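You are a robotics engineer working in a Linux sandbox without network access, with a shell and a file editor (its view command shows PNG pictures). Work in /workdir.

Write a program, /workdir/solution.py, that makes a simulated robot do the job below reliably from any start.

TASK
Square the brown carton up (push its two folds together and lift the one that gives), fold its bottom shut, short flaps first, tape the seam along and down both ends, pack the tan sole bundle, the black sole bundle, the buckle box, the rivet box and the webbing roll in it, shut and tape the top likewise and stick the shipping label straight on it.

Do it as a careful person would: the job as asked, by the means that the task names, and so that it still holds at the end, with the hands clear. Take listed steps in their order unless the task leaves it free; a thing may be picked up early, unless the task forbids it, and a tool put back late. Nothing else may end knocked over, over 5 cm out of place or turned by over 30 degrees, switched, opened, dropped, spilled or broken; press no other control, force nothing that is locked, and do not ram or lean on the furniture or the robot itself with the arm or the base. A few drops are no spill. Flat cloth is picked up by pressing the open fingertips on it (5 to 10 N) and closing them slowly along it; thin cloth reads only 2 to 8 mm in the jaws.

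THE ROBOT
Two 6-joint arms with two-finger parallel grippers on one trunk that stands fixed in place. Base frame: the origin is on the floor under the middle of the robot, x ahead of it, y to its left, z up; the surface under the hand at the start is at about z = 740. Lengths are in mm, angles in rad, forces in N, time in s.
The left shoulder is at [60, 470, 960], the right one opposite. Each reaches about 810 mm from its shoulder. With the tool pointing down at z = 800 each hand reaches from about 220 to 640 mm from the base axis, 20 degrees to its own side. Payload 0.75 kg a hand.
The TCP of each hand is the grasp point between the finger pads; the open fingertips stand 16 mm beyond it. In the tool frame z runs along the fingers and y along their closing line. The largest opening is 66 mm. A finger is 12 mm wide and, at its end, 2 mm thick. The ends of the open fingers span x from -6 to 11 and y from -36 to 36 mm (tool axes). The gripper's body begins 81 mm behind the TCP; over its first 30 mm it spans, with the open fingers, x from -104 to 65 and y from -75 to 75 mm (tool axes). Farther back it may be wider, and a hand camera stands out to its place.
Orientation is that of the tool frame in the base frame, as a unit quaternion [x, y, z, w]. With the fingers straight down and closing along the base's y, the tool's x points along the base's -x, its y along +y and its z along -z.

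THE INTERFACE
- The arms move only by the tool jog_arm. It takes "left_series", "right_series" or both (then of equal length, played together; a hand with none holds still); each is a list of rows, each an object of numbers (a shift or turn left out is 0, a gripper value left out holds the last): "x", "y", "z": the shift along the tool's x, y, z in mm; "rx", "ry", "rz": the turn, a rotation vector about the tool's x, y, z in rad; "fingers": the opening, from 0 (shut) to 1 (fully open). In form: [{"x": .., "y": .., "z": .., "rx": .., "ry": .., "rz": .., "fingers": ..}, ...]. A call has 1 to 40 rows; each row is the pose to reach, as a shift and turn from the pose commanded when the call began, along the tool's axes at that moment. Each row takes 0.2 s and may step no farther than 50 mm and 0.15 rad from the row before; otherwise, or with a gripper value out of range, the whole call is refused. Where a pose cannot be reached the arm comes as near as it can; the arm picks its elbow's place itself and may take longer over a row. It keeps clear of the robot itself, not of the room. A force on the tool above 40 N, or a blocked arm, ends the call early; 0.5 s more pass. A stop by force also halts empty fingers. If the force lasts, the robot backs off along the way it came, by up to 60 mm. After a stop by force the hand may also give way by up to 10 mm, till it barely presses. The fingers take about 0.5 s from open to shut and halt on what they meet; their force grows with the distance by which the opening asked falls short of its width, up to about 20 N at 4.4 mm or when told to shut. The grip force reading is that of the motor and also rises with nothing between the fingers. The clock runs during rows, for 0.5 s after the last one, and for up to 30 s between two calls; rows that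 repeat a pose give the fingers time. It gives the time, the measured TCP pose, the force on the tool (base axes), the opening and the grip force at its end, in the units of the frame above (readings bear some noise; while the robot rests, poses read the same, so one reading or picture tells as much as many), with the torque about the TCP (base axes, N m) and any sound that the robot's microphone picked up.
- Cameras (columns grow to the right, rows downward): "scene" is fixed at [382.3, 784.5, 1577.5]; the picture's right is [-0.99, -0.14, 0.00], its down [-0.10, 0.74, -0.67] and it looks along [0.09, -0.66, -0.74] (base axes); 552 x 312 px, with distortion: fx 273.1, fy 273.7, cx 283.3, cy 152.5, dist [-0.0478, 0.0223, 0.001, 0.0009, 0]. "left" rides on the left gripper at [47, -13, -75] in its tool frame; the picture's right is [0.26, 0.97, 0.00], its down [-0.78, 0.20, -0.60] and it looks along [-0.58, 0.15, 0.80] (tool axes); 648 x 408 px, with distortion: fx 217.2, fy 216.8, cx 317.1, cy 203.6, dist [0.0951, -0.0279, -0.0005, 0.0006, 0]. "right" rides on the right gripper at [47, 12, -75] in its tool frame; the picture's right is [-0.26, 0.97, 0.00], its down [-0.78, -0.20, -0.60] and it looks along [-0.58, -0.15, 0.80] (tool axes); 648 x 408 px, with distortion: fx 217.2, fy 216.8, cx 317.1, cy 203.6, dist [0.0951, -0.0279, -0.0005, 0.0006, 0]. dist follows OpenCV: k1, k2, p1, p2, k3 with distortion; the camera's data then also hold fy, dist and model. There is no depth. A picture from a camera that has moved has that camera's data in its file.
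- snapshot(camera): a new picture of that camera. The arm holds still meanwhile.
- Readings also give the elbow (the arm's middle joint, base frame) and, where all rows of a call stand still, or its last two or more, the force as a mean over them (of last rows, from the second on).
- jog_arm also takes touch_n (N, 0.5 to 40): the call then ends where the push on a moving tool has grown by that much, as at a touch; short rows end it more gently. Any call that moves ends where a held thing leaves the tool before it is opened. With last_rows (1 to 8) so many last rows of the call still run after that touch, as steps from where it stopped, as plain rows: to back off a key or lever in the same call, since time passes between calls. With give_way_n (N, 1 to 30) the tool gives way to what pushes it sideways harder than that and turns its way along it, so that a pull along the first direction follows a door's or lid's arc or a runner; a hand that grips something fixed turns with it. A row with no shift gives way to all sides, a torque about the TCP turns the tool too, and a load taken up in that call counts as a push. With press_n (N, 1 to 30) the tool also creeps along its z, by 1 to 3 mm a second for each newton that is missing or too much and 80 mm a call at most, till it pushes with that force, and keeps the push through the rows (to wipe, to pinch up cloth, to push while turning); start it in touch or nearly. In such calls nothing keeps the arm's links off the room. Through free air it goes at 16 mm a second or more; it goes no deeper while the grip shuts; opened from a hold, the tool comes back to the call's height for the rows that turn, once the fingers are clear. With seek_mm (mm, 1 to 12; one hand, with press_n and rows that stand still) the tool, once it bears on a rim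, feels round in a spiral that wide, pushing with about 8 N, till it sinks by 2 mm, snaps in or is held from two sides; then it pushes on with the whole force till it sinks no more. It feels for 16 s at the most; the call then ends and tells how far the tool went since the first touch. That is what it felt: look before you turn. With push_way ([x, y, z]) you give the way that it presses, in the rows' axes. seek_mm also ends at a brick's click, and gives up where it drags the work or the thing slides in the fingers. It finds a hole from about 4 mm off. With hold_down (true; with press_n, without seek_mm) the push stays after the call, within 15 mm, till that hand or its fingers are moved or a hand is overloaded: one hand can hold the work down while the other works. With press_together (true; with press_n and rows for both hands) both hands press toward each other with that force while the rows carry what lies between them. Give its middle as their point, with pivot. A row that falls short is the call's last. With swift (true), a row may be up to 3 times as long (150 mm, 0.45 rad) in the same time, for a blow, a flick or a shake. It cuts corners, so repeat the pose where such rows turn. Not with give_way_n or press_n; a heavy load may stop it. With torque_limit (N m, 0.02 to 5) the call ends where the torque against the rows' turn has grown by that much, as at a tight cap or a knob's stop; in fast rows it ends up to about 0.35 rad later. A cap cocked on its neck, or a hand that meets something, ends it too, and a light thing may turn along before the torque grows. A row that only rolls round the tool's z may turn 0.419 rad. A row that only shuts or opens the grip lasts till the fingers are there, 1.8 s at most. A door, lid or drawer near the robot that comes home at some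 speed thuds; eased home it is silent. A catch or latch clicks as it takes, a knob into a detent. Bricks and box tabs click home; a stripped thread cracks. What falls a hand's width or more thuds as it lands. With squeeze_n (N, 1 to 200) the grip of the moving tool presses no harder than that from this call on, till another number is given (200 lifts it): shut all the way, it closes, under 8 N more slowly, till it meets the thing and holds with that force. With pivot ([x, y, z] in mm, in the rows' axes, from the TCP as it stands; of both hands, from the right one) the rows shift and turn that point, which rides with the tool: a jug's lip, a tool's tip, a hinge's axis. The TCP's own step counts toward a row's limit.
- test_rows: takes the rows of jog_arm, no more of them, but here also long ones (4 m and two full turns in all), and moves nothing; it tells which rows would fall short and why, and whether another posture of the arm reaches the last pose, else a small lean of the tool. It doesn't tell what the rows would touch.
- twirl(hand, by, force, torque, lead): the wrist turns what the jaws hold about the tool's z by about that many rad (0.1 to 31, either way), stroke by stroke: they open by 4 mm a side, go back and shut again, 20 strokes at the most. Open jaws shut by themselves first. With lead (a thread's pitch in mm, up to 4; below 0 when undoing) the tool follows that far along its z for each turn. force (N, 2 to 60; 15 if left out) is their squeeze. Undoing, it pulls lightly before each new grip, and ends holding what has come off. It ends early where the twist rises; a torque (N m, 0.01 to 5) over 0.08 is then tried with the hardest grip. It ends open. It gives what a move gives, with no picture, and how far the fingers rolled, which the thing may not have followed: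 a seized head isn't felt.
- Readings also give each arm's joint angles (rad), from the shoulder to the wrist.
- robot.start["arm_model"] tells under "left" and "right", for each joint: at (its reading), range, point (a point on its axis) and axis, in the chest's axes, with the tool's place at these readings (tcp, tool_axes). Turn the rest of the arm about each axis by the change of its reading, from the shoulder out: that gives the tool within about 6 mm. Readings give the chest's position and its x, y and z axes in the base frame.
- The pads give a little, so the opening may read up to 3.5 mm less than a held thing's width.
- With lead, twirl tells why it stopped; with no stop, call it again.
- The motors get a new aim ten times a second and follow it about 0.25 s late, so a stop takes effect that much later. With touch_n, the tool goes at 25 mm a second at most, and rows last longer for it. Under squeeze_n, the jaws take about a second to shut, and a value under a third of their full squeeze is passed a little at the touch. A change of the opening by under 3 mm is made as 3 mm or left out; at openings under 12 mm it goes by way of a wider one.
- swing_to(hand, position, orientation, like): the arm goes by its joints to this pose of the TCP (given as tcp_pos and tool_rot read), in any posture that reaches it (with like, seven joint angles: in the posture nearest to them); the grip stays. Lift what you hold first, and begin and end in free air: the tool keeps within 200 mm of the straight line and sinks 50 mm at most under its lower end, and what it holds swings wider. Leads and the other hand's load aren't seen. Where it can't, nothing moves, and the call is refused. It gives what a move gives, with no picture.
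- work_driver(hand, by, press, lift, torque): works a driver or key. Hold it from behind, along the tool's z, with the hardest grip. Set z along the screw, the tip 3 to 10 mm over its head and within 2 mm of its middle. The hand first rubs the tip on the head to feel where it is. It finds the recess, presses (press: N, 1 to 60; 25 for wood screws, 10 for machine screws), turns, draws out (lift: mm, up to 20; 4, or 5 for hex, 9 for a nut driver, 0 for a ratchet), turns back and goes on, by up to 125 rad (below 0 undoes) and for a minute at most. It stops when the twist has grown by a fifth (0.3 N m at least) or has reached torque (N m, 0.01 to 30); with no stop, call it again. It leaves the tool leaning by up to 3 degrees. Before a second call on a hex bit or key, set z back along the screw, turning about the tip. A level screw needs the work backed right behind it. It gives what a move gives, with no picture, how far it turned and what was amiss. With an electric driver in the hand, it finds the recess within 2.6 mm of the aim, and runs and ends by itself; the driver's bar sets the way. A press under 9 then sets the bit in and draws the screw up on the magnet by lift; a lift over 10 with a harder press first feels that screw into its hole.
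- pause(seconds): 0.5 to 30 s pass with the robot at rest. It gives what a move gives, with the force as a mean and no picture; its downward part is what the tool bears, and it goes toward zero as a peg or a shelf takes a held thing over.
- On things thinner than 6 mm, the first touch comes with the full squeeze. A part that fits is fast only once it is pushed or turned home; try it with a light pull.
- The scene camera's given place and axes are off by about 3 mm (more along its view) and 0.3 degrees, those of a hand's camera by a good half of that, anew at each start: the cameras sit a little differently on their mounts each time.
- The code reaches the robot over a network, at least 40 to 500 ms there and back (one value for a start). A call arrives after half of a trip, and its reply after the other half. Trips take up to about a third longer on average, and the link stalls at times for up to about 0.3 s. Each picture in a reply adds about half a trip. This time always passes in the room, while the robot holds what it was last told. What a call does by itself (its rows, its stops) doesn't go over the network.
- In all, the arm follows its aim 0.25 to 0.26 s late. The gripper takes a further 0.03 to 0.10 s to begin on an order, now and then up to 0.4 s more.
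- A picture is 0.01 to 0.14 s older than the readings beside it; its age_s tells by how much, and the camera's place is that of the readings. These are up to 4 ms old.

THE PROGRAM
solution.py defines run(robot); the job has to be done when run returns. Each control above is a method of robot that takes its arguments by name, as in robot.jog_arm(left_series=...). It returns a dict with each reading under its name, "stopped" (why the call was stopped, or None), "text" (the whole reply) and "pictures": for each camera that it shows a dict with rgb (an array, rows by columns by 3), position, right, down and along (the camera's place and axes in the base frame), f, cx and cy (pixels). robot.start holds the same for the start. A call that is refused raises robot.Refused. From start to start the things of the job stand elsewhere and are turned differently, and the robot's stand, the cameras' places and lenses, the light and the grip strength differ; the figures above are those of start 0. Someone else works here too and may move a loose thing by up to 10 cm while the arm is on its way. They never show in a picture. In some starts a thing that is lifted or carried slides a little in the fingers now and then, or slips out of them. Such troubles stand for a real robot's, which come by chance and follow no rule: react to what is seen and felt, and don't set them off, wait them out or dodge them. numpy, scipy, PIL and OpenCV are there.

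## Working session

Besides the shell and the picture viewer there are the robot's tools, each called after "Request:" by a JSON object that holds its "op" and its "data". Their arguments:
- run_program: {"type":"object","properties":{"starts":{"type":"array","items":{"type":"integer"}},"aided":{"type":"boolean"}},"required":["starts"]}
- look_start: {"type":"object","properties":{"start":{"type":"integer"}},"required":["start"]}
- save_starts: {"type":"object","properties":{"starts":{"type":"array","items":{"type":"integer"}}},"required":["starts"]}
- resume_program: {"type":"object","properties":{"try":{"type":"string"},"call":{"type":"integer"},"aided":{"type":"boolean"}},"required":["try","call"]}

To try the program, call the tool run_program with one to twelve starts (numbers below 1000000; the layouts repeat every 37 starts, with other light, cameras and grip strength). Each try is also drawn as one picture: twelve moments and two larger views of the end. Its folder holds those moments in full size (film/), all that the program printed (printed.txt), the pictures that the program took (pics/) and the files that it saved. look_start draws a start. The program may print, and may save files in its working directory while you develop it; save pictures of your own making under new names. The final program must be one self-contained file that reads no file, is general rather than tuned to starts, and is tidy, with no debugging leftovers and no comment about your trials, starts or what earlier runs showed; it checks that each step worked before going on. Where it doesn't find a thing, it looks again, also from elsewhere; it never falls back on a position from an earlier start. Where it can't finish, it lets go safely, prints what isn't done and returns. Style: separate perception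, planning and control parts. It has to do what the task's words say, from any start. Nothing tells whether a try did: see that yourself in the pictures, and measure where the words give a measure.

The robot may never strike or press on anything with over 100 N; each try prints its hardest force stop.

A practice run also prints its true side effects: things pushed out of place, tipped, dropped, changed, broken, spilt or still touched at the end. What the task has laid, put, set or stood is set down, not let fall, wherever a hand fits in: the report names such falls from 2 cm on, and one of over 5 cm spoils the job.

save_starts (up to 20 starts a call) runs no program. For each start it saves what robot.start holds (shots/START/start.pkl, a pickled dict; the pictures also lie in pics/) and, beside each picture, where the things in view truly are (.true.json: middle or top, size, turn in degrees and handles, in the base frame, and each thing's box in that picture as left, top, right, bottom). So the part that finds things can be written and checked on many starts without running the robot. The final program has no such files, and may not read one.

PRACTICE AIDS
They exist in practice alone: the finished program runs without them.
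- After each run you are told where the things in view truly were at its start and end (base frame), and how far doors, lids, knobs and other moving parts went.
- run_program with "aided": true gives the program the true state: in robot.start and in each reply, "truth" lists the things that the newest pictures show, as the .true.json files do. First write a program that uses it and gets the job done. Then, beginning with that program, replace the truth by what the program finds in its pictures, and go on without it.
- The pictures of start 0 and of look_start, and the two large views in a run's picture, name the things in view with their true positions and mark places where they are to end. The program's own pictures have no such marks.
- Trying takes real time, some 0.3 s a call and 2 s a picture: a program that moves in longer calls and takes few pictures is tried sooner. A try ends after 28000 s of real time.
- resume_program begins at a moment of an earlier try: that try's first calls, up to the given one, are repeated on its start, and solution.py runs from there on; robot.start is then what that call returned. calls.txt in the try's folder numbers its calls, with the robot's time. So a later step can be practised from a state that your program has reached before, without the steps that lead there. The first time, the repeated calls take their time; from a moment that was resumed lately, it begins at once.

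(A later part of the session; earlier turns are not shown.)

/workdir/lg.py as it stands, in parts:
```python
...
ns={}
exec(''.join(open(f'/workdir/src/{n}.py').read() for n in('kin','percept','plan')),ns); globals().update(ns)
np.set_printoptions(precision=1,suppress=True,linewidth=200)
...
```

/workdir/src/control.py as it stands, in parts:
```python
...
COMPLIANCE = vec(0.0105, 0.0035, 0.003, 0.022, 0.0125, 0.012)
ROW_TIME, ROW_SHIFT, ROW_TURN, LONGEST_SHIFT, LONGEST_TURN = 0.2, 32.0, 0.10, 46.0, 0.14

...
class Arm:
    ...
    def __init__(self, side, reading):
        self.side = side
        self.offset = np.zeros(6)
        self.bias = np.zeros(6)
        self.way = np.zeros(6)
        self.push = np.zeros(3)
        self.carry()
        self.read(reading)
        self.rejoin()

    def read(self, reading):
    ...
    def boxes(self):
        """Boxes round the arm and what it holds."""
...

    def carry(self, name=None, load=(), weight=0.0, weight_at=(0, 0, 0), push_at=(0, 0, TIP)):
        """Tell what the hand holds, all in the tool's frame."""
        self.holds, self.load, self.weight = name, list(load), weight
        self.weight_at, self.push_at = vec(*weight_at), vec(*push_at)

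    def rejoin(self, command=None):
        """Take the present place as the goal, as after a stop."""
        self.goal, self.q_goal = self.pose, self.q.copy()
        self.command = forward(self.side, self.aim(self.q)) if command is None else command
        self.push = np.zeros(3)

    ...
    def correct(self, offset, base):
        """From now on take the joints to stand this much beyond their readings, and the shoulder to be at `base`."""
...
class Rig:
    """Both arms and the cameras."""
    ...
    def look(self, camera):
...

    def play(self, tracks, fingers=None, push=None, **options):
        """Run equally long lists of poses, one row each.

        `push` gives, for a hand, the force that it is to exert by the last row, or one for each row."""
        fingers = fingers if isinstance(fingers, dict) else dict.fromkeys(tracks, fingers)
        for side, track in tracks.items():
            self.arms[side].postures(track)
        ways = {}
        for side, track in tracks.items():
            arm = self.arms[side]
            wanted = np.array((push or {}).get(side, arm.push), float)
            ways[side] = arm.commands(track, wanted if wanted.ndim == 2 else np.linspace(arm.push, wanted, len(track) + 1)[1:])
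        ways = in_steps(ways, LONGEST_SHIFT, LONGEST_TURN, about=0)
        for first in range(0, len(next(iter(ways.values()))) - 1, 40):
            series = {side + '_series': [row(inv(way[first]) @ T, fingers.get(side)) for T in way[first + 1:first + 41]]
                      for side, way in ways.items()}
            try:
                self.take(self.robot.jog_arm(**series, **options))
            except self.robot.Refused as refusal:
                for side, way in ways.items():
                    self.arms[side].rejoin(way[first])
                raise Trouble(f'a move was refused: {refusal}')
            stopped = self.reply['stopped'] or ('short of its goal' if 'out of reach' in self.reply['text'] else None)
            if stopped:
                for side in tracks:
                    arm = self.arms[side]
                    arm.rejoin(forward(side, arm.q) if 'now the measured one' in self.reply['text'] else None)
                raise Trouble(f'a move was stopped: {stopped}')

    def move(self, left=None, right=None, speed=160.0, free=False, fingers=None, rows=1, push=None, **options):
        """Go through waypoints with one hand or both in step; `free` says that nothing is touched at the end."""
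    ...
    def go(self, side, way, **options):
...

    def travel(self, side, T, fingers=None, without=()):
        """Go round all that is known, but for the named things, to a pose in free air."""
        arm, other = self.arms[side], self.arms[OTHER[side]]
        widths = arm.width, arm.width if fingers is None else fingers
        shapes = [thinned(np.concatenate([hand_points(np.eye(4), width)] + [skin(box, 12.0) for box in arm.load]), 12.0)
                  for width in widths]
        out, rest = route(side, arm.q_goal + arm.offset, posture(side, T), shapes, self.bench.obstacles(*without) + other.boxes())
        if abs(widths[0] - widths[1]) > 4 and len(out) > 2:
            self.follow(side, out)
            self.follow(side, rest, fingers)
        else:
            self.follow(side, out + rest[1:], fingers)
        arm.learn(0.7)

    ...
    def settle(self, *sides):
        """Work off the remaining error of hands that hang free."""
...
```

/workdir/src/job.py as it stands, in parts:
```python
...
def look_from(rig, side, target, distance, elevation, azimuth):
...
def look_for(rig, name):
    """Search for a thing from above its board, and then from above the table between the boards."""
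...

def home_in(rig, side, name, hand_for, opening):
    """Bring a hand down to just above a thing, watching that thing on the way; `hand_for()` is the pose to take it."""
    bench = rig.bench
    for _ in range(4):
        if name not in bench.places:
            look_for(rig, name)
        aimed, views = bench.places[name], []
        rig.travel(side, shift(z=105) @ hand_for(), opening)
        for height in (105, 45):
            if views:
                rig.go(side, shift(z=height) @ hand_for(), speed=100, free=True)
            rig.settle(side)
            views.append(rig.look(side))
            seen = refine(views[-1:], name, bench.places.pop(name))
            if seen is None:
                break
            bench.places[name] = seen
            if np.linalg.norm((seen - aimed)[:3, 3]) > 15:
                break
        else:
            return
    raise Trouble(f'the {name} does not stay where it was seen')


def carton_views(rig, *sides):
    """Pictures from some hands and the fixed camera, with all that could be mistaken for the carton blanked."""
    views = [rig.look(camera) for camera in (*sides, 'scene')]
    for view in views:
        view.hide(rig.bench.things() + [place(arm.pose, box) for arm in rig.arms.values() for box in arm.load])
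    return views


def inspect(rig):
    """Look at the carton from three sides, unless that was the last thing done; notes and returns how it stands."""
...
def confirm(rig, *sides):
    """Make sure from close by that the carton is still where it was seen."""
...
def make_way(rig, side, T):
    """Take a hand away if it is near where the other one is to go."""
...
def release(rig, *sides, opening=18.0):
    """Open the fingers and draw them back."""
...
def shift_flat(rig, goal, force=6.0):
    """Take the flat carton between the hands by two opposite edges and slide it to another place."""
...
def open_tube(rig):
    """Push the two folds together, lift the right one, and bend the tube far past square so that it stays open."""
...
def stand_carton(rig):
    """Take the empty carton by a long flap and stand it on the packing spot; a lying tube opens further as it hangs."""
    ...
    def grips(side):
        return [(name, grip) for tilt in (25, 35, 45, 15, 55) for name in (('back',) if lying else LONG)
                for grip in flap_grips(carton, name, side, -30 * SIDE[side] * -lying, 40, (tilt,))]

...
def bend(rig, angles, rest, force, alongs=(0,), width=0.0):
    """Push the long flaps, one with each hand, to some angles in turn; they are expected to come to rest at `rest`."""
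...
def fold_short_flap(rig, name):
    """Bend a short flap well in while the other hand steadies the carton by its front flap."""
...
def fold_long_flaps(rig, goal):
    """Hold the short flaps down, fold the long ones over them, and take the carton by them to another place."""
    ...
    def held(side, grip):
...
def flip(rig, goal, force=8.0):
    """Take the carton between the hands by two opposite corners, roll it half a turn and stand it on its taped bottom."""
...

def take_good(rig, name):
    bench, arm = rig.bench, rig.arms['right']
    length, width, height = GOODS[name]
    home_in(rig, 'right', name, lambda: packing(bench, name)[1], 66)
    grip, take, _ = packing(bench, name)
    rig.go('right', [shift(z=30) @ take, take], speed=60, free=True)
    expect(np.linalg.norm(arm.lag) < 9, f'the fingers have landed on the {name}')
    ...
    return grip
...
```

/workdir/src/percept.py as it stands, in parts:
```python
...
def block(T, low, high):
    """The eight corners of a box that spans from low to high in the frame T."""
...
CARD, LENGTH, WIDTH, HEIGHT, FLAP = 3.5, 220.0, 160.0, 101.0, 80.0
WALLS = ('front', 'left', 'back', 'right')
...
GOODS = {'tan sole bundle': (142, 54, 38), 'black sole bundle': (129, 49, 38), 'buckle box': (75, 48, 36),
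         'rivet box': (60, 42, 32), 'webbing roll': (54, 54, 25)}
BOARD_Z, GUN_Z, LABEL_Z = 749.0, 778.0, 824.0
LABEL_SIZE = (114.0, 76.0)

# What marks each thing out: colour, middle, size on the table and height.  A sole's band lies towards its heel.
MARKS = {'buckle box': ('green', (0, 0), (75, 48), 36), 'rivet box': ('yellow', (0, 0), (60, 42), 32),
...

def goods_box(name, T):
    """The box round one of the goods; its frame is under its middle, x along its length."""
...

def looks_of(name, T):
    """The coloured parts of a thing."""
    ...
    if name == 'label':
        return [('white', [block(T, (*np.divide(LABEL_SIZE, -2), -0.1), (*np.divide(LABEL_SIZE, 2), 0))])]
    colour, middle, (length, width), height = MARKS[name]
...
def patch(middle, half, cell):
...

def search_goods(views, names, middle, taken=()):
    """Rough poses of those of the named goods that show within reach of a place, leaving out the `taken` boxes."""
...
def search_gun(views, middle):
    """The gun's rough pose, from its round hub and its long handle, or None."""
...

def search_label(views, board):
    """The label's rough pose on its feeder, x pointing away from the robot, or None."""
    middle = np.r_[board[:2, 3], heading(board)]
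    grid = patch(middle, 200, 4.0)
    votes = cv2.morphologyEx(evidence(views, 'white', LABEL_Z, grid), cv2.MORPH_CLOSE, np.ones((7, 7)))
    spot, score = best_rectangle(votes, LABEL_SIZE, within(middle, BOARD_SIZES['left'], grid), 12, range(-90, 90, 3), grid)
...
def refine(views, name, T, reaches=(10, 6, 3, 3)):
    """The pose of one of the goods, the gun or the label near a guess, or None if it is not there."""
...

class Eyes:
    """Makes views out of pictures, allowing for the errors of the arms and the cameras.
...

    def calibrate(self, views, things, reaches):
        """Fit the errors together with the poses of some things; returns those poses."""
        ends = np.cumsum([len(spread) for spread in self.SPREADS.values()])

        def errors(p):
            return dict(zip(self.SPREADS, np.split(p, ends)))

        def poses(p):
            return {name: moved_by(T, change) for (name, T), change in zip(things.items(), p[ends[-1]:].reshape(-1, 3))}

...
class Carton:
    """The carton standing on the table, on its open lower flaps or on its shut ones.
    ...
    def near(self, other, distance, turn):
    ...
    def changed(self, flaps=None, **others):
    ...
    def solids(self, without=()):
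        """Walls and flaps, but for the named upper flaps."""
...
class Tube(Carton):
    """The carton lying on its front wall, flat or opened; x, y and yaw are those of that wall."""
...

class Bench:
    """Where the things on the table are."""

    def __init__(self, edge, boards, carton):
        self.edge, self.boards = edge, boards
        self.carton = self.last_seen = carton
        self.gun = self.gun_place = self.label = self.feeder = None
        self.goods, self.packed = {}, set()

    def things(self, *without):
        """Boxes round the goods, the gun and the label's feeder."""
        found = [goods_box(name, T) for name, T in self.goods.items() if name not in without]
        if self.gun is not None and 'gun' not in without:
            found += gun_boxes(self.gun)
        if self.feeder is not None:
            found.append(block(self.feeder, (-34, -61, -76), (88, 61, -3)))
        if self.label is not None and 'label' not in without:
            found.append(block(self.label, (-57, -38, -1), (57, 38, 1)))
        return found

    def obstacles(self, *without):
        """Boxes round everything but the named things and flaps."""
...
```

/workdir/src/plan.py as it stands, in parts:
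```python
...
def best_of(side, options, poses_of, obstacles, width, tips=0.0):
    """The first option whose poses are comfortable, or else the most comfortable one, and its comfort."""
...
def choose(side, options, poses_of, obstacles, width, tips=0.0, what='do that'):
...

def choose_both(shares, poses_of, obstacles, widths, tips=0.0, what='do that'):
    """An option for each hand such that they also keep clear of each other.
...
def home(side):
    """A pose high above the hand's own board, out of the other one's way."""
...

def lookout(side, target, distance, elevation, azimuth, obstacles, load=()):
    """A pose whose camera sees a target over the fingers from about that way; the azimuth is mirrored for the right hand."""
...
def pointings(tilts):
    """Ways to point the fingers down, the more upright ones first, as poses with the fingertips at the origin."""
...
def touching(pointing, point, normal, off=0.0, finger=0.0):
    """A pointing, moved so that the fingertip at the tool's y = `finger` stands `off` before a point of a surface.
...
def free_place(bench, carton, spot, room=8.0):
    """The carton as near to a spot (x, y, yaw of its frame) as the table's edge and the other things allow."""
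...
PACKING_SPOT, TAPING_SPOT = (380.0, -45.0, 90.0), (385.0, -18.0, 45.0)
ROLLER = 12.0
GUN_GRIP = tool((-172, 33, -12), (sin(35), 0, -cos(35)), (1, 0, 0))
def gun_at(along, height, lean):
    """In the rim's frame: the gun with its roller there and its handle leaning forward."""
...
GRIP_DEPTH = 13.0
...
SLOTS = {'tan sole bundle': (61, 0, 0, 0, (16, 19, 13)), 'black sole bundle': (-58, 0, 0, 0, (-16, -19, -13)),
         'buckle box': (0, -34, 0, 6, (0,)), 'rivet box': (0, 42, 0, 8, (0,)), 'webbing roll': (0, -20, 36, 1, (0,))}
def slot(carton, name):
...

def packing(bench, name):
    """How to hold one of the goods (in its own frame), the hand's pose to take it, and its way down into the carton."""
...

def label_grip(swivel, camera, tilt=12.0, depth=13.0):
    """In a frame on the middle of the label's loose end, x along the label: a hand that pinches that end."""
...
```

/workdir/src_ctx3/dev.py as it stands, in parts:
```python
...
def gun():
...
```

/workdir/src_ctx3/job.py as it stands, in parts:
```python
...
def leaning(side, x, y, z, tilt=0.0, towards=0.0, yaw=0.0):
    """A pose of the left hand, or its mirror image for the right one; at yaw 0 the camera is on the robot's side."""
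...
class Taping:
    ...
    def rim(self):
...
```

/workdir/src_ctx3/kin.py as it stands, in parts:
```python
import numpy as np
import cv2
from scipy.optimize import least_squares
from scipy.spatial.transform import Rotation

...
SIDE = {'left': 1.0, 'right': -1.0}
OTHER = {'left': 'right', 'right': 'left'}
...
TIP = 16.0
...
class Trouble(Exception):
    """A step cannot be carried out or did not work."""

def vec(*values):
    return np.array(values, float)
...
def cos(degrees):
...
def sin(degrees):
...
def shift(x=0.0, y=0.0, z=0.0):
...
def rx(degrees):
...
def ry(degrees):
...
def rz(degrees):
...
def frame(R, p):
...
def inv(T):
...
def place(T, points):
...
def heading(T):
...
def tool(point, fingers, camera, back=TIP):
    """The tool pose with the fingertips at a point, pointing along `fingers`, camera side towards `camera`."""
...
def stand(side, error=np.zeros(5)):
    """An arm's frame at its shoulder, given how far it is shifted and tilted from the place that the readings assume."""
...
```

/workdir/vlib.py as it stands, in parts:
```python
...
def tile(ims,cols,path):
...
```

```bash
cd /workdir && f=runs/070_start1/solution.py; n=$(grep -n '^RESUME *= *(' $f | head -1 | cut -d: -f1); tail -n +$n $f; cat runs/070_start1/printed.txt | cut -c1-200; ls runs/070_start1/p*.png runs/071_start1/p*.png | xargs -n1 basename | tr '\n' ' '; python3 - <<'E'
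import cv2,glob,numpy as np
fs=sorted(glob.glob('runs/070_start1/p*_left.png'))
ims=[cv2.resize(cv2.imread(f),None,fx=.6,fy=.6) for f in fs][-8:]
from vlib import tile
tile(ims,4,'v/a.png'); print(fs[-8:])
E
```

```text
RESUME=('069_start1','taped')
def lab(tag=''):
    t=spy.now.get('shipping label'); show('left',tag=tag); print('    ',t and {k:v for k,v in t.items() if k!='name'})
def main():
    B=g.bench; b=see(); E=B.label@shift(-57); G=label_grip(35,1); T=E@G
    g.travel('left',T@shift(z=-45),24); g.settle('left'); g.look('left'); lab()
    g.go('left',T,speed=40,free=True); g.settle('left'); g.look('left'); lab(); mark('at')
    g.grip(left=0); g.look('left'); lab()
    for d in ((-15,0,4),(-35,0,12),(-55,0,30),(-70,0,55),(-70,0,100)):
        g.go('left',shift(*d)@T,speed=30); g.look('left'); lab(str(d))
    g.look('scene'); mark('peeled')
    P=lambda h,p: b.rim@shift(-57,38,h)@ry(p)@G
    g.travel('left',P(130,20)); g.look('left'); g.look('scene'); lab()
    g.travel('right',tool((430,-150,930),(-0.1,0.55,-0.83),(0,-1,0)),66); g.look('right'); lab(); mark('above')
655  box 386,-18,792 h48 sh92 tilt0 f90 l90 b90 r90 legs [90, 90]
660  l tip[445 485 832] lag[ 0  0 -1] F[1 0 0] w24
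     {'centre': [525.0, 460.0, 824.0], 'size': [76.0, 114.0, 0.0], 'yaw': -90.0, 'tilt': 0, 'foot_top_z': [823.0, 825.0]}
662  l tip[481 460 825] lag[0 0 1] F[-3  0  2] w24
     {'centre': [525.0, 460.0, 824.0], 'size': [76.0, 114.0, 0.0], 'yaw': -90.0, 'tilt': 0, 'foot_top_z': [823.0, 825.0]}
== mark at at call 662
665  l tip[483 460 827] lag[2 0 3] F[-5 -1  5] w0
     {'centre': [525.0, 460.0, 830.0], 'size': [76.0, 114.0, 0.0], 'yaw': -91.0, 'tilt': 5, 'foot_top_z': [824.0, 836.0]}
667 (-15, 0, 4) l tip[466 460 829] lag[0 0 1] F[ 2  1 -4] w0
     {'centre': [509.0, 459.0, 829.0], 'size': [76.0, 114.0, 0.0], 'yaw': -91.0, 'tilt': 7, 'foot_top_z': [820.0, 837.0]}
669 (-35, 0, 12) l tip[446 460 836] lag[0 0 0] F[ 1  1 -4] w0
     {'centre': [488.0, 459.0, 834.0], 'size': [76.0, 114.0, 0.0], 'yaw': -91.0, 'tilt': 10, 'foot_top_z': [824.0, 844.0]}
671 (-55, 0, 30) l tip[426 460 854] lag[0 0 0] F[ 1  0 -4] w0
     {'centre': [467.0, 460.0, 844.0], 'size': [76.0, 114.0, 0.0], 'yaw': -91.0, 'tilt': 20, 'foot_top_z': [824.0, 863.0]}
673 (-70, 0, 55) l tip[411 459 879] lag[ 0 -1  0] F[ 2  1 -4] w0
     {'centre': [449.0, 461.0, 862.0], 'size': [76.0, 114.0, 0.0], 'yaw': -91.0, 'tilt': 27, 'foot_top_z': [836.0, 888.0]}
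675 (-70, 0, 100) l tip[410 460 925] lag[-1  0  1] F[ 2  0 -3] w0
     {'centre': [448.0, 461.0, 908.0], 'size': [76.0, 114.0, 0.0], 'yaw': -91.0, 'tilt': 27, 'foot_top_z': [882.0, 933.0]}
== mark peeled at call 676
680  l tip[324 -26 969] lag[-4  0  0] F[-1  7  0] w0
     {'centre': [345.0, -2.0, 941.0], 'size': [76.0, 114.0, 0.0], 'yaw': -45.0, 'tilt': 44, 'foot_top_z': [900.0, 981.0]}
682  l tip[324 -27 970] lag[-3  0  2] F[-2  6  0] w0
     {'centre': [345.0, -3.0, 941.0], 'size': [76.0, 114.0, 0.0], 'yaw': -45.0, 'tilt': 44, 'foot_top_z': [901.0, 981.0]}
== mark above at call 682
p000_left.png p655_scene.png p660_left.png p662_left.png p665_left.png p667_left.png p669_left.png p671_left.png p673_left.png p675_left.png p676_scene.png p679_left.png p680_scene.png p682_right.png p000_right.png p683_scene.png p689_right.png p691_right.png p693_right.png p695_right.png p697_right.png p699_right.png p701_right.png p703_right.png p705_right.png ['runs/070_start1/p662_left.png', 'runs/070_start1/p665_left.png', 'runs/070_start1/p667_left.png', 'runs/070_start1/p669_left.png', 'runs/070_start1/p671_left.png', 'runs/070_start1/p673_left.png', 'runs/070_start1/p675_left.png', 'runs/070_start1/p679_left.png']
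```

View /workdir/v/a.png

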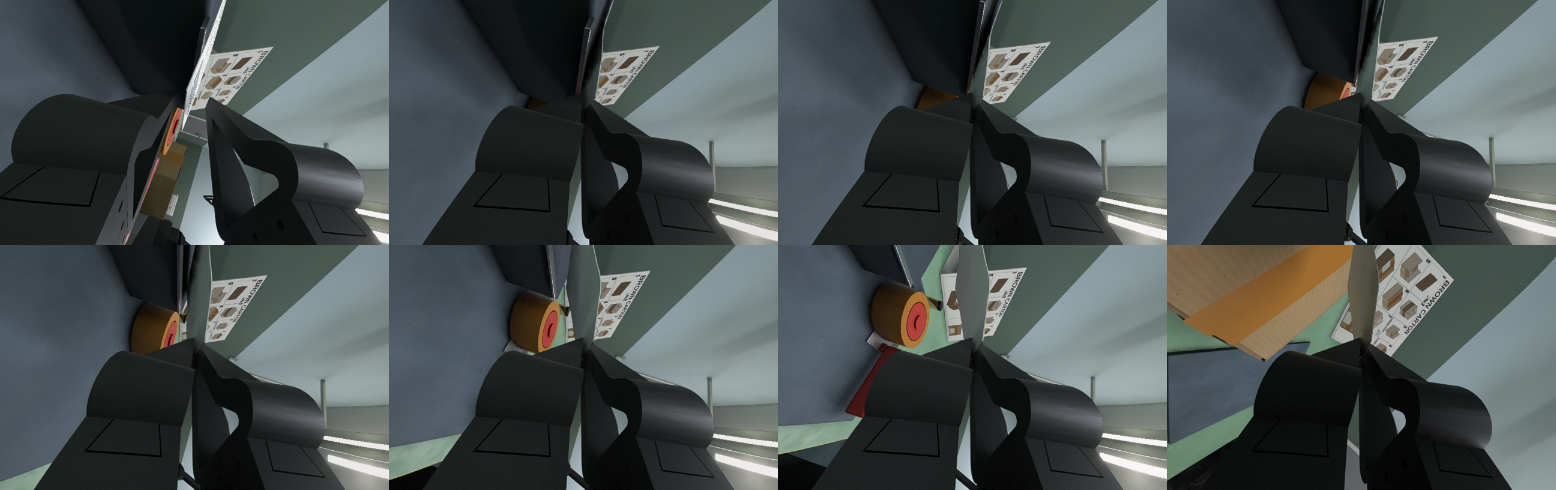

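```bash
cd /workdir && python3 - <<'E'
import re
def sub(path, old, new, count=1):
    s=open(path).read(); assert s.count(old)>=1, (path, old[:60]); open(path,'w').write(s.replace(old,new,count))
def cut(path, start, end, new):
    s=open(path).read(); a=s.index(start); b=s.index(end,a) if end else len(s); open(path,'w').write(s[:a]+new+s[b:])
K,P,L,C,J=(f'src/{n}.py' for n in ('kin','percept','plan','control','job'))
sub(K,"import numpy as np\nimport cv2\nfrom scipy.optimize import least_squares\n","from contextlib import suppress\n\nimport cv2\nimport numpy as np\n")
sub(K,'''def vec(*values):''','''def expect(condition, complaint):
    if not condition:
        raise Trouble(complaint)


def vec(*values):''')
# ---- perception
cut(P,"def goods_box(name, T):","def looks_of",'''def boxes_of(name, T):
    """Boxes round one of the goods, the label or the gun.

    The frame of the first two lies under their middle, x along their length.  The gun's lies in the middle of its
    roller, x towards its nose, y towards the roll, z along the axles."""
    if name == 'gun':
        return [block(T, (-160, -10, -29), (-48, 113, 29)), block(T, (-48, -14, -29), (12, 28, 29)),
                block(T, (-296, 21, -17), (-160, 45, 17))]
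    length, width, height = (*LABEL_SIZE, 0.1) if name == 'label' else GOODS[name]
    return [block(T, (-length / 2, -width / 2, 0), (length / 2, width / 2, height))]


''')
sub(P,"[('white', [block(T, (*np.divide(LABEL_SIZE, -2), -0.1), (*np.divide(LABEL_SIZE, 2), 0))])]","[('white', boxes_of(name, T))]")
sub(P,"LABEL_SIZE = (114.0, 76.0)\n","LABEL_SIZE = (114.0, 76.0)\nBELONGS = {'left': ['gun', 'label'], 'right': list(GOODS)}\n")
sub(P,'''def search_goods(views, names, middle, taken=()):''','''def search_goods(views, names, middle, taken):''')
sub(P,'''def search_label(views, board):
    """The label's rough pose on its feeder, x pointing away from the robot, or None."""
    middle = np.r_[board[:2, 3], heading(board)]
    grid = patch(middle, 200, 4.0)
''','''def search_label(views, board):
    """The label's rough pose on its feeder, x pointing away from the robot, or None."""
    middle = np.r_[board[:2, 3], heading(board)]
    grid = patch(middle, 220, 4.0)
''')
sub(P,'''class Eyes:''','''def search_things(views, names, bench, middle):
    """The poses of those of the named things that show within reach of a place."""
    found = search_goods(views, names, middle, bench.things(*names) + [np.concatenate(bench.carton.solids())] * bool(bench.packed))
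    if 'gun' in names:
        found['gun'] = search_gun(views, middle)
    if 'label' in names:
        found['label'] = search_label(views, bench.boards['left'])
    found = {name: refine(views, name, T) for name, T in found.items() if T is not None}
    return {name: T for name, T in found.items() if T is not None}


class Eyes:''')
cut(P,"class Bench:","    def obstacles",'''class Bench:
    """Where the things on the table are.

    `places` has the poses of the loose things that lie about, `packed` those of the packed goods in the rim's frame."""

    def __init__(self, found):
        self.edge, self.boards = found['edge'], {side: found[side] for side in SIDE}
        self.places = {name: found[name] for name in BELONGS['left'] + BELONGS['right'] if name in found}
        self.packed, self.feeder = {}, found.get('label')
        self.carton = self.last_seen = Tube(*place(found['flat'], (0, WIDTH / 2, 0))[:2], heading(found['flat']), 2.0)
        self.views = self.seen_at = None

    def things(self, *without):
        """Boxes round the goods, the gun, the label and its feeder, but for the named ones."""
        poses = {**self.places, **{name: self.carton.rim @ T for name, T in self.packed.items()}}
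        found = [box for name, T in poses.items() if name not in without for box in boxes_of(name, T)]
        feeder = self.places.get('label', self.feeder)
        return found if feeder is None else found + [block(feeder, (-34, -61, -76), (88, 61, -3))]

''')
# ---- planning
sub(L,'''def choose_both(''','''def choose_hand(options, poses_of, obstacles, width, what):
    """The hand that is more comfortable with one of its options, and that option."""
    found = {side: best_of(side, options[side], poses_of, obstacles, width) for side in options}
    side = max(found, key=lambda side: found[side][1])
    expect(found[side][0] is not None, f'neither hand has room to {what}')
    return side, found[side][0]


def choose_both(''')
sub(L,'''def lookout(''','''def leaning(side, x, y, z, tilt, towards, yaw):
    """A pose of the left hand, or its mirror image for the right one; at yaw 0 the camera is on the robot's side."""
    s = SIDE[side]
    return tool((x, s * y, z), (sin(tilt) * cos(towards), s * sin(tilt) * sin(towards), -cos(tilt)), (-cos(yaw), -s * sin(yaw), 0))


def lookout(''')
cut(L,"def packing(bench, name):","def label_grip",'''def way_in(carton, name, grip, turn, roll, pitch):
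    """The hand's way down into the carton with one of the goods, which it holds with `grip` in that thing's frame."""
    (length, width, _), goal = GOODS[name], slot(carton, name)
    lift = max(SLOTS[name][3], abs(sin(roll)) * width / 2 + abs(sin(pitch)) * length / 2)
    put = shift(z=lift) @ goal @ rx(roll) @ ry(pitch) @ rz(-turn) @ grip
    inward = shift(*(carton.rim[:3, 3] - goal[:3, 3]) * (0.2, 0.2, 0))
    return [inward @ shift(z=140) @ put, inward @ shift(z=55) @ put, shift(z=15) @ put, put]


def attitudes(name):
    """The turns, rolls and pitches with which one of the goods may be set down."""
    length, width, _ = GOODS[name]
    return [(turn, roll, pitch) for pitch in (0, 12, 22)[:3 if length < 100 else 1] for roll in SLOTS[name][4]
            for turn in ((0, 180) if length > width else range(0, 360, 30))]


def packing_grip(bench, name):
    """A grip on one of the goods, in its frame, with room both where it lies and in the carton."""
    def grip(option):
        (turn, _, _), off_middle, lean = option
        return rz(turn) @ shift(off_middle, 0, GOODS[name][2] - GRIP_DEPTH) @ ry(-lean) @ tool((0, 0, 0), (0, 0, -1), (-1, 0, 0))

    def poses(option):
        take = bench.places[name] @ grip(option)
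        return [*way_in(bench.carton, name, grip(option), *option[0])[2::-1], take, shift(z=50) @ take]

    options = sorted(((attitude, off_middle, lean) for off_middle in (0, 10, -10) for lean in (0, 7, -7, 15, 22, 29, 36)
                      for attitude in attitudes(name)), key=lambda option: option[0][2])
    return grip(choose('right', options, poses, bench.obstacles(name), GOODS[name][1] + 8, 8, f'pack the {name}'))


def packing_way(bench, name, grip):
    ways = [way_in(bench.carton, name, grip, *attitude) for attitude in attitudes(name)]
    return choose('right', ways, lambda way: way[2::-1], bench.obstacles(), GOODS[name][1] + 8, 8, f'put the {name} in')


''')
cut(L,"def label_grip",None,'''LABEL_GRIP = shift(13 - LABEL_SIZE[0] / 2) @ rz(-35) @ ry(12) @ tool((0, 0, 0), (1, 0, 0), (0, 1, 0))
LABEL_ACROSS = 41.0


def label_at(carton, along, height, pitch):
    """The hand that holds the label with its gripped end there, in the rim's frame."""
    return carton.rim @ shift(along, LABEL_ACROSS, height) @ ry(pitch) @ shift(LABEL_SIZE[0] / 2) @ LABEL_GRIP
''')
# ---- control
cut(C,"    def carry(self","    def rejoin",'''    def carry(self, name=None, held=np.eye(4)):
        """Tell what the hand has taken where it is now, and that thing's pose in the tool's frame."""
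        self.holds, self.held, self.taken_at = name, held, self.goal
        self.weight, middle = LOADS.get(name, (1.5 * bool(name), (0, 0, 18)))
        self.weight_at, self.push_at = place(held, middle), held[:3, 3] if name == 'gun' else vec(0, 0, TIP)

    @property
    def load(self):
        return boxes_of(self.holds, self.held) if self.holds else []

''')
sub(C,"        self.carry()\n        self.read(reading)\n        self.rejoin()","        self.goal = None\n        self.carry()\n        self.read(reading)\n        self.rejoin()")
sub(C,"ROW_TIME, ROW_SHIFT","LOADS = {'gun': (4.0, (-130, 45, 0)), 'label': (0.0, (0, 0, 0))}\nROW_TIME, ROW_SHIFT")
sub(C,'''    def play(self''','''    def calibrate(self, views, things, reaches):
        """Fit the errors of the arms and cameras to views of some things; returns the poses of those."""
        things = self.eyes.calibrate(views, things, reaches)
        for side, arm in self.arms.items():
            error = self.eyes.errors[side]
            arm.correct(np.radians(error[Eyes.JOINTS]), stand(side, error[Eyes.STAND]))
        return things

    def play(self''')
sub(C,'''    def travel(self, side, T, fingers=None, without=()):
        """Go round all that is known, but for the named things, to a pose in free air."""''','''    def travel(self, side, T, fingers=None):
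        """Go round all that is known to a pose in free air."""''')
sub(C,"self.bench.obstacles(*without) + other.boxes()","self.bench.obstacles() + other.boxes()")
# ---- job
cut(J,"def home_in(","def carton_views",'''def home_in(rig, side, name, choose_grip, opening):
    """Bring a hand down to just above a thing, watching that thing on the way; returns the grip, in the thing's frame."""
    bench = rig.bench
    for _ in range(4):
        if name not in bench.places:
            look_for(rig, name)
        aimed, grip = bench.places[name], choose_grip()
        rig.travel(side, shift(z=105) @ aimed @ grip, opening)
        for height in (105, 45):
            rig.go(side, shift(z=height) @ bench.places[name] @ grip, speed=100, free=True)
            seen = refine([rig.look(side)], name, bench.places.pop(name))
            if seen is None:
                break
            bench.places[name] = seen
            if np.linalg.norm((seen - aimed)[:3, 3]) > 15:
                break
        else:
            return grip
    raise Trouble(f'the {name} does not stay where it was seen')


''')
cut(J,"def take_good(",None,'''GRIP_WIDTHS = {'tan sole bundle': 38, 'black sole bundle': 34, 'buckle box': 47, 'rivet box': 41, 'webbing roll': 53, 'gun': 22}


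def pick_up(rig, side, name, choose_grip, opening, squeeze):
    bench, arm = rig.bench, rig.arms[side]
    grip = home_in(rig, side, name, choose_grip, opening)
    T = bench.places[name] @ grip
    rig.go(side, shift(z=30) @ T, speed=60, free=True)
    rig.settle(side)
    rig.go(side, T, speed=60, free=True)
    expect(np.linalg.norm(arm.lag) < 9, f'the fingers have landed on the {name}')
    rig.grip(squeeze, **{side: 0})
    expect(abs(arm.width - GRIP_WIDTHS[name]) < 7, f'the fingers have missed the {name}')
    arm.carry(name, inv(grip))
    del bench.places[name]
    rig.go(side, shift(z=48) @ T, speed=60)


def put_back(rig, side):
    """Lay the gun, or one of the goods, down where it was taken from."""
    arm = rig.arms[side]
    T = arm.taken_at
    rig.travel(side, shift(z=45) @ T)
    rig.settle(side)
    rig.go(side, shift(z=8) @ T, speed=50, free=True)
    rig.go(side, shift(z=-3) @ T, speed=20)
    rig.bench.places[arm.holds] = T @ arm.held
    arm.carry()
    rig.go(side, T, rows=2)
    rig.grip(**{side: min(66, arm.width + 24)})
    rig.go(side, shift(z=50) @ T, speed=80)


def put_in(rig):
    """Set what the right hand holds down in the carton."""
    bench, arm, name = rig.bench, rig.arms['right'], rig.arms['right'].holds
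    way = packing_way(bench, name, inv(arm.held))
    rig.travel('right', way[0])
    rig.settle('right')
    confirm(rig, 'right')
    rig.go('right', way[1:3], speed=100, free=True)
    rig.go('right', way[3], speed=30)
    expect(arm.width > 15, f'the {name} has slipped from the fingers')
    arm.carry()
    rig.grip(right=min(66, arm.width + 14))
    bench.packed[name] = inv(bench.carton.rim) @ slot(bench.carton, name)
    rig.go('right', [way[3] @ shift(z=-25), way[0]], free=True)


class Taping:
    """Runs the gun up the right end, along the seam and down the left end while the right hand holds the carton."""

    WALL, TOP, WEIGHT = LENGTH / 2 + CARD + ROLLER, ROLLER + 2.5, 16.0

    def __init__(self, rig):
        self.rig, self.bench, self.rim = rig, rig.bench, rig.bench.carton.rim

    def at(self, along, height, lean):
        return self.rim @ gun_at(along, height, lean) @ inv(self.rig.arms['left'].held)

    def moved(self, T, *way):
        return shift(*self.rim[:3, :3] @ way) @ T

    def roll(self, stations, speed, forward=0.0, up=0.0):
        """Take the roller through (along, height, lean) with a push; returns what was heard."""
        self.rig.go('left', [self.at(*station) for station in stations], speed=speed,
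                    push={'left': self.rim[:3, :3] @ (forward, 0, up)})
        return self.rig.reply['text']

    def hold(self, T):
        self.rig.go('right', self.moved(T, 0, 0, 12), speed=40)
        self.rig.go('right', T, speed=30)
        self.rig.go('right', T, push={'right': (0, 0, -self.WEIGHT)})

    def lift(self, *way):
        T = self.rig.arms['right'].goal
        self.rig.go('right', self.moved(T, 0, 0, 8), speed=40, push=NO_PUSH)
        self.rig.go('right', self.moved(T, *way))

    def shut_flaps(self):
        ahead = self.rim @ shift(70, 0, 5) @ rz(42) @ tool((0, 0, 0), (sin(42), 0, -cos(42)), (1, 0, 0))
        self.rig.travel('right', self.moved(ahead, 0, 0, 70), 66)
        self.rig.settle('right')
        confirm(self.rig, 'right')
        self.hold(ahead)
        self.bench.carton = self.bench.carton.changed(dict.fromkeys(WALLS, 90.0))

    def up(self):
        self.rig.travel('left', self.at(-150, -42, 0))
        self.rig.go('left', self.at(-138, -42, 0), speed=40, free=True)
        self.rig.settle('left')
        self.roll([(-self.WALL, -42, 0)], 20)
        self.roll([(-self.WALL, -42, 0)], 20, 9)
        self.roll([(-self.WALL, -20, 0)], 30, 9, 2)
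        self.roll([(-self.WALL, 2, 0)], 30, 6, 2)
        self.roll([(-121, 12, 2), (-112, 17, 4)], 25, 2)
        self.roll([(-104, 15, 5)], 25, 0, -9)
        self.roll([(-70, self.TOP, 5)], 30, 0, -10)

    def along(self):
        beside = self.rim @ tool((-20, -62, 3), (sin(25), sin(35), -cos(42)), (1, 0, 0))
        passing = [box for along in (-75, -20, 40) for box in boxes_of('gun', self.rim @ gun_at(along, 14, 8))]
        beside = choose('right', [beside @ rz(turn) for turn in (0, 180, 90, -90)], lambda T: [T],
                        self.bench.obstacles() + passing, 0, 20, 'hold the carton')
        self.lift(10, -120, 25)
        self.rig.travel('right', self.moved(beside, 0, -30, 50), 0)
        self.hold(beside)
        self.roll([(0, self.TOP, 10), (90, self.TOP, 35)], 50, 0, -9)
        self.roll([(108, self.TOP, 60)], 30, 0, -8)

    def down(self):
        self.roll([(120, 11, 74)], 25, 0, -5)
        self.roll([(131, 6, 77), (131, -12, 77)], 30)
        self.roll([(self.WALL, -12, 77)], 20)
        self.roll([(self.WALL, -12, 77)], 20, -10, -2)
        self.roll([(self.WALL, -41, 77)], 15, -10, -2)

    def cut(self):
        self.roll([(self.WALL, -40, 50)], 40, -3)
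        for lean in (42, 36, 30, 24):
            if 'snap' in self.roll([(self.WALL + 0.4 * (44 - lean), -40, lean)], 25, -3):
                break
        self.rig.go('left', self.moved(self.rig.arms['left'].goal, 25, 0, 0), speed=40, push=NO_PUSH)
        self.lift(0, -30, 50)

    def run(self):
        for stage in (self.shut_flaps, self.up, self.along, self.down, self.cut):
            stage()


def peel_label(rig):
    """Pinch the label's loose end and draw it off its feeder."""
    bench, arm = rig.bench, rig.arms['left']
    seen = None
    if 'label' in bench.places:
        look_from(rig, 'left', bench.places['label'][:3, 3], 190, 70, 180)
        seen = refine([rig.look('left')], 'label', bench.places.pop('label'))
    if seen is None:
        look_for(rig, 'label')
    bench.feeder = E = bench.places.setdefault('label', seen)
    rig.travel('left', E @ LABEL_GRIP @ shift(z=-45), 24)
    rig.settle('left')
    rig.go('left', E @ LABEL_GRIP, speed=40, free=True)
    rig.settle('left')
    rig.grip(left=0)
    arm.carry('label', inv(LABEL_GRIP) @ shift(-44) @ ry(24) @ shift(44))
    del bench.places['label']
    rig.go('left', [E @ shift(back, 0, up) @ LABEL_GRIP for back, up in ((-15, 4), (-35, 12), (-55, 30), (-70, 55), (-70, 100))],
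           speed=30)


def lay_label(rig):
    """Set the hanging label's free end on the carton's top, lay the rest down after it and slip the fingers out."""
    carton, arm = rig.bench.carton, rig.arms['left']
    rig.travel('left', label_at(carton, -25, 115, 20))
    rig.go('left', label_at(carton, -25, 100, 20), free=True)
    rig.settle('left')
    confirm(rig, 'right')
    rig.go('left', [label_at(carton, *station) for station in ((-25, 78, 20), (-37, 60, 20), (-48, 38, 20), (-54, 22, 22), (-56, 12, 24))],
           speed=30)
    arm.carry()
    rig.go('left', label_at(carton, -56, 17, 24), fingers=14, rows=4)
    rig.go('left', label_at(carton, -76, 17, 24), speed=20)
    rig.go('left', label_at(carton, -100, 30, 24), speed=30)


def wipe_label(rig, label, force=6.0):
    """Stroke the label down with the shut fingertips, from its middle towards its ends."""
    lanes = [[(0, across), (way * 52, across)] for across in (0, 15, -15, 30, -30) for way in (1, -1)]

    def pose(pointing, spot, off=0.0):
        return touching(pointing, place(label, (*spot, 0)), vec(0, 0, -1), off)

    side, pointing = choose_hand(dict.fromkeys(SIDE, pointings((0, 15, 30))),
                                 lambda pointing: [pose(pointing, lane[1], 12) for lane in lanes[-4:]],
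                                 rig.bench.obstacles(), 0, 'wipe the label')
    make_way(rig, OTHER[side], pose(pointing, (0, 0)))
    rig.travel(side, pose(pointing, (0, 0), 25), 0)
    rig.go(side, pose(pointing, (0, 0)), speed=30)
    rig.go(side, pose(pointing, (0, 0)), push={side: (0, 0, -force)})
    rig.go(side, [pose(pointing, spot) for lane in lanes for spot in (*lane, lane[0])], speed=70)
    rig.go(side, pose(pointing, lanes[-1][0], 30), speed=60, push=NO_PUSH)


# ======================================================================
# The job.  Each step begins with a look, so that it can be taken up again after trouble.
# ======================================================================

def square_up(rig, again):
    bench = rig.bench
    tube = inspect(rig) if again else bench.carton
    if isinstance(tube, Tube) and tube.shear < 40:
        middle = np.r_[max(435, bench.edge[0, 3] + 112), tube.middle[1]]
        if tube.shear < 8 and (abs(tube.x - middle[0]) > 30 or abs(tube.yaw) > 8):
            shift_flat(rig, free_place(bench, tube, (middle[0], middle[1] + WIDTH / 2, 0), 3))
            inspect(rig)
        open_tube(rig)
        expect(inspect(rig).shear > 35, 'the tube has fallen flat again')
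    if isinstance(bench.carton, Tube):
        stand_carton(rig)
        expect(not isinstance(inspect(rig), Tube), 'the carton has not been stood up')


def put_in_place(rig):
    """See to it that the empty carton stands on the packing spot."""
    for _ in range(2):
        carton = inspect(rig)
        if not carton.near(free_place(rig.bench, carton, PACKING_SPOT), 18, 6):
            stand_carton(rig)


def fold_shut(rig, again):
    bench = rig.bench
    if max(inspect(rig).flaps[name] for name in LONG) < 25 and not bench.packed:
        put_in_place(rig)
    for name in SHORT:
        flaps = inspect(rig).flaps
        if flaps[name] < 50:
            if again or not all(-14 < flaps[long] < 3 for long in LONG):
                bend(rig, (20, -15), -4, 4, width=54)
                inspect(rig)
            again = False
            fold_short_flap(rig, name)
            expect(inspect(rig).flaps[name] > 50, f'the {name} short flap has sprung back')
    carton = inspect(rig)
    goal = free_place(bench, carton.changed(dict.fromkeys(WALLS, 60.0)), TAPING_SPOT)
    if min(carton.flaps[name] for name in LONG) < 25 or not carton.near(goal, 30, 8):
        fold_long_flaps(rig, goal)
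        expect(min(inspect(rig).flaps[name] for name in LONG) > 25, 'a long flap has sprung back')


def is_taped(rig):
    carton = inspect(rig)
    return min(carton.flaps[name] for name in LONG) > 75


def tape_seam(rig, again):
    if not is_taped(rig):
        if min(rig.bench.carton.flaps[name] for name in LONG) < 70:
            bend(rig, (92,), 51, 7, (35, -35))
            inspect(rig)
        if not rig.arms['left'].holds:
            pick_up(rig, 'left', 'gun', lambda: GUN_GRIP, 46, 200)
        Taping(rig).run()
        put_back(rig, 'left')
        expect(is_taped(rig), 'the tape does not hold the seam')


def turn_over(rig, again):
    carton = inspect(rig)
    if carton.legs:
        flip(rig, free_place(rig.bench, Carton(0, 0, 0, legs=False), PACKING_SPOT))
        expect(not inspect(rig).legs, 'the carton has not been turned over')


def open_wide(rig, again):
    put_in_place(rig)
    if max(inspect(rig).flaps[name] for name in LONG) > -32:
        bend(rig, (-80,), -41, 6, width=36)
        expect(max(inspect(rig).flaps[name] for name in LONG) < -28, 'the long flaps have sprung back')


def pack(rig, again):
    bench = rig.bench
    if again:
        inspect(rig)
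    rig.travel('left', home('left'))
    for name in GOODS:
        if name not in bench.packed:
            if not rig.arms['right'].holds:
                pick_up(rig, 'right', name, lambda: packing_grip(bench, name), 66, 12)
            put_in(rig)


def label_on_top(rig):
    """The label's pose on the carton's top, or None."""
    carton = inspect(rig)
    return refine(rig.bench.views_bare, 'label', carton.rim @ shift(-5, LABEL_ACROSS - 2, CARD / 2), (16, 10, 6, 3))


def stick_label(rig, again):
    label = label_on_top(rig)
    if label is None:
        if not rig.arms['left'].holds:
            peel_label(rig)
        lay_label(rig)
        label = label_on_top(rig)
    expect(label is not None, 'the label is not on the carton')
    wipe_label(rig, label)


def clear_hands(rig, again):
    for side in SIDE:
        rig.travel(side, home(side))


def recover(rig):
    """After trouble: set down what the hands hold, but for the label, and draw them back."""
    if rig.set_down:
        with suppress(Trouble):
            rig.move(**rig.set_down, speed=60)
        rig.set_down = {}
    for side, arm in reversed(rig.arms.items()):
        if arm.holds in GRIP_WIDTHS and arm.width < 12:
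            arm.carry()
        with suppress(Trouble):
            if arm.holds in GRIP_WIDTHS:
                put_back(rig, side)
            elif not arm.holds:
                release(rig, side, opening=min(66, arm.width + 16))


STEPS = [('finding the things', survey), ('squaring the carton up', square_up), ('folding the bottom shut', fold_shut),
         ('taping the bottom', tape_seam), ('turning the carton over', turn_over), ('opening the top wide', open_wide),
         ('packing the goods', pack), ('shutting the top', fold_shut), ('taping the top', tape_seam),
         ('sticking the label on', stick_label)]


def carry_out(rig, step, tries=4):
    for attempt in range(tries):
        try:
            step(rig, attempt > 0)
            return True
        except Trouble as trouble:
            print(f'Trouble: {trouble}')
            recover(rig)
    return False


def run(robot):
    rig = Rig(robot)
    for done, (_, step) in enumerate(STEPS):
        if not carry_out(rig, step):
            print('Not done:', ', '.join(what for what, _ in STEPS[done:]))
            break
    if rig.bench:
        carry_out(rig, clear_hands)
E'''[:-1])
sub(J,"rig.bench.views_bare","rig.bench.views")
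sub(J,"-30 * SIDE[side] * -lying","-30 * SIDE[side] * lying")
E
grep -n "towards_end\|def flap_grips" -A6 src/plan.py | sed -n 1,22p
```

```text
277:def towards_end(carton, name, end):
278-    """The sign of the way along a flap's crease that leads to the named wall."""
279-    return np.sign(place(inv(carton.crease(name)), carton.crease(end)[:3, 3])[1])
280-
281-
282:def flap_grips(carton, name, end, along, radius, tilts):
283-    """Poses, in a long flap's own frame, that pinch it towards one end and lean that way."""
284:    way = towards_end(carton, name, end)
285-    return [tool((0, way * along, radius), (0, -way * sin(tilt), -cos(tilt)), (0, way * camera, 0))
286-            for tilt in tilts for camera in (1, -1)]
287-
288-
289-def on_flap(carton, name, grip, angle=None):
290-    """The hand's pose for a grip on a flap that stands at an angle, or as it is."""
```

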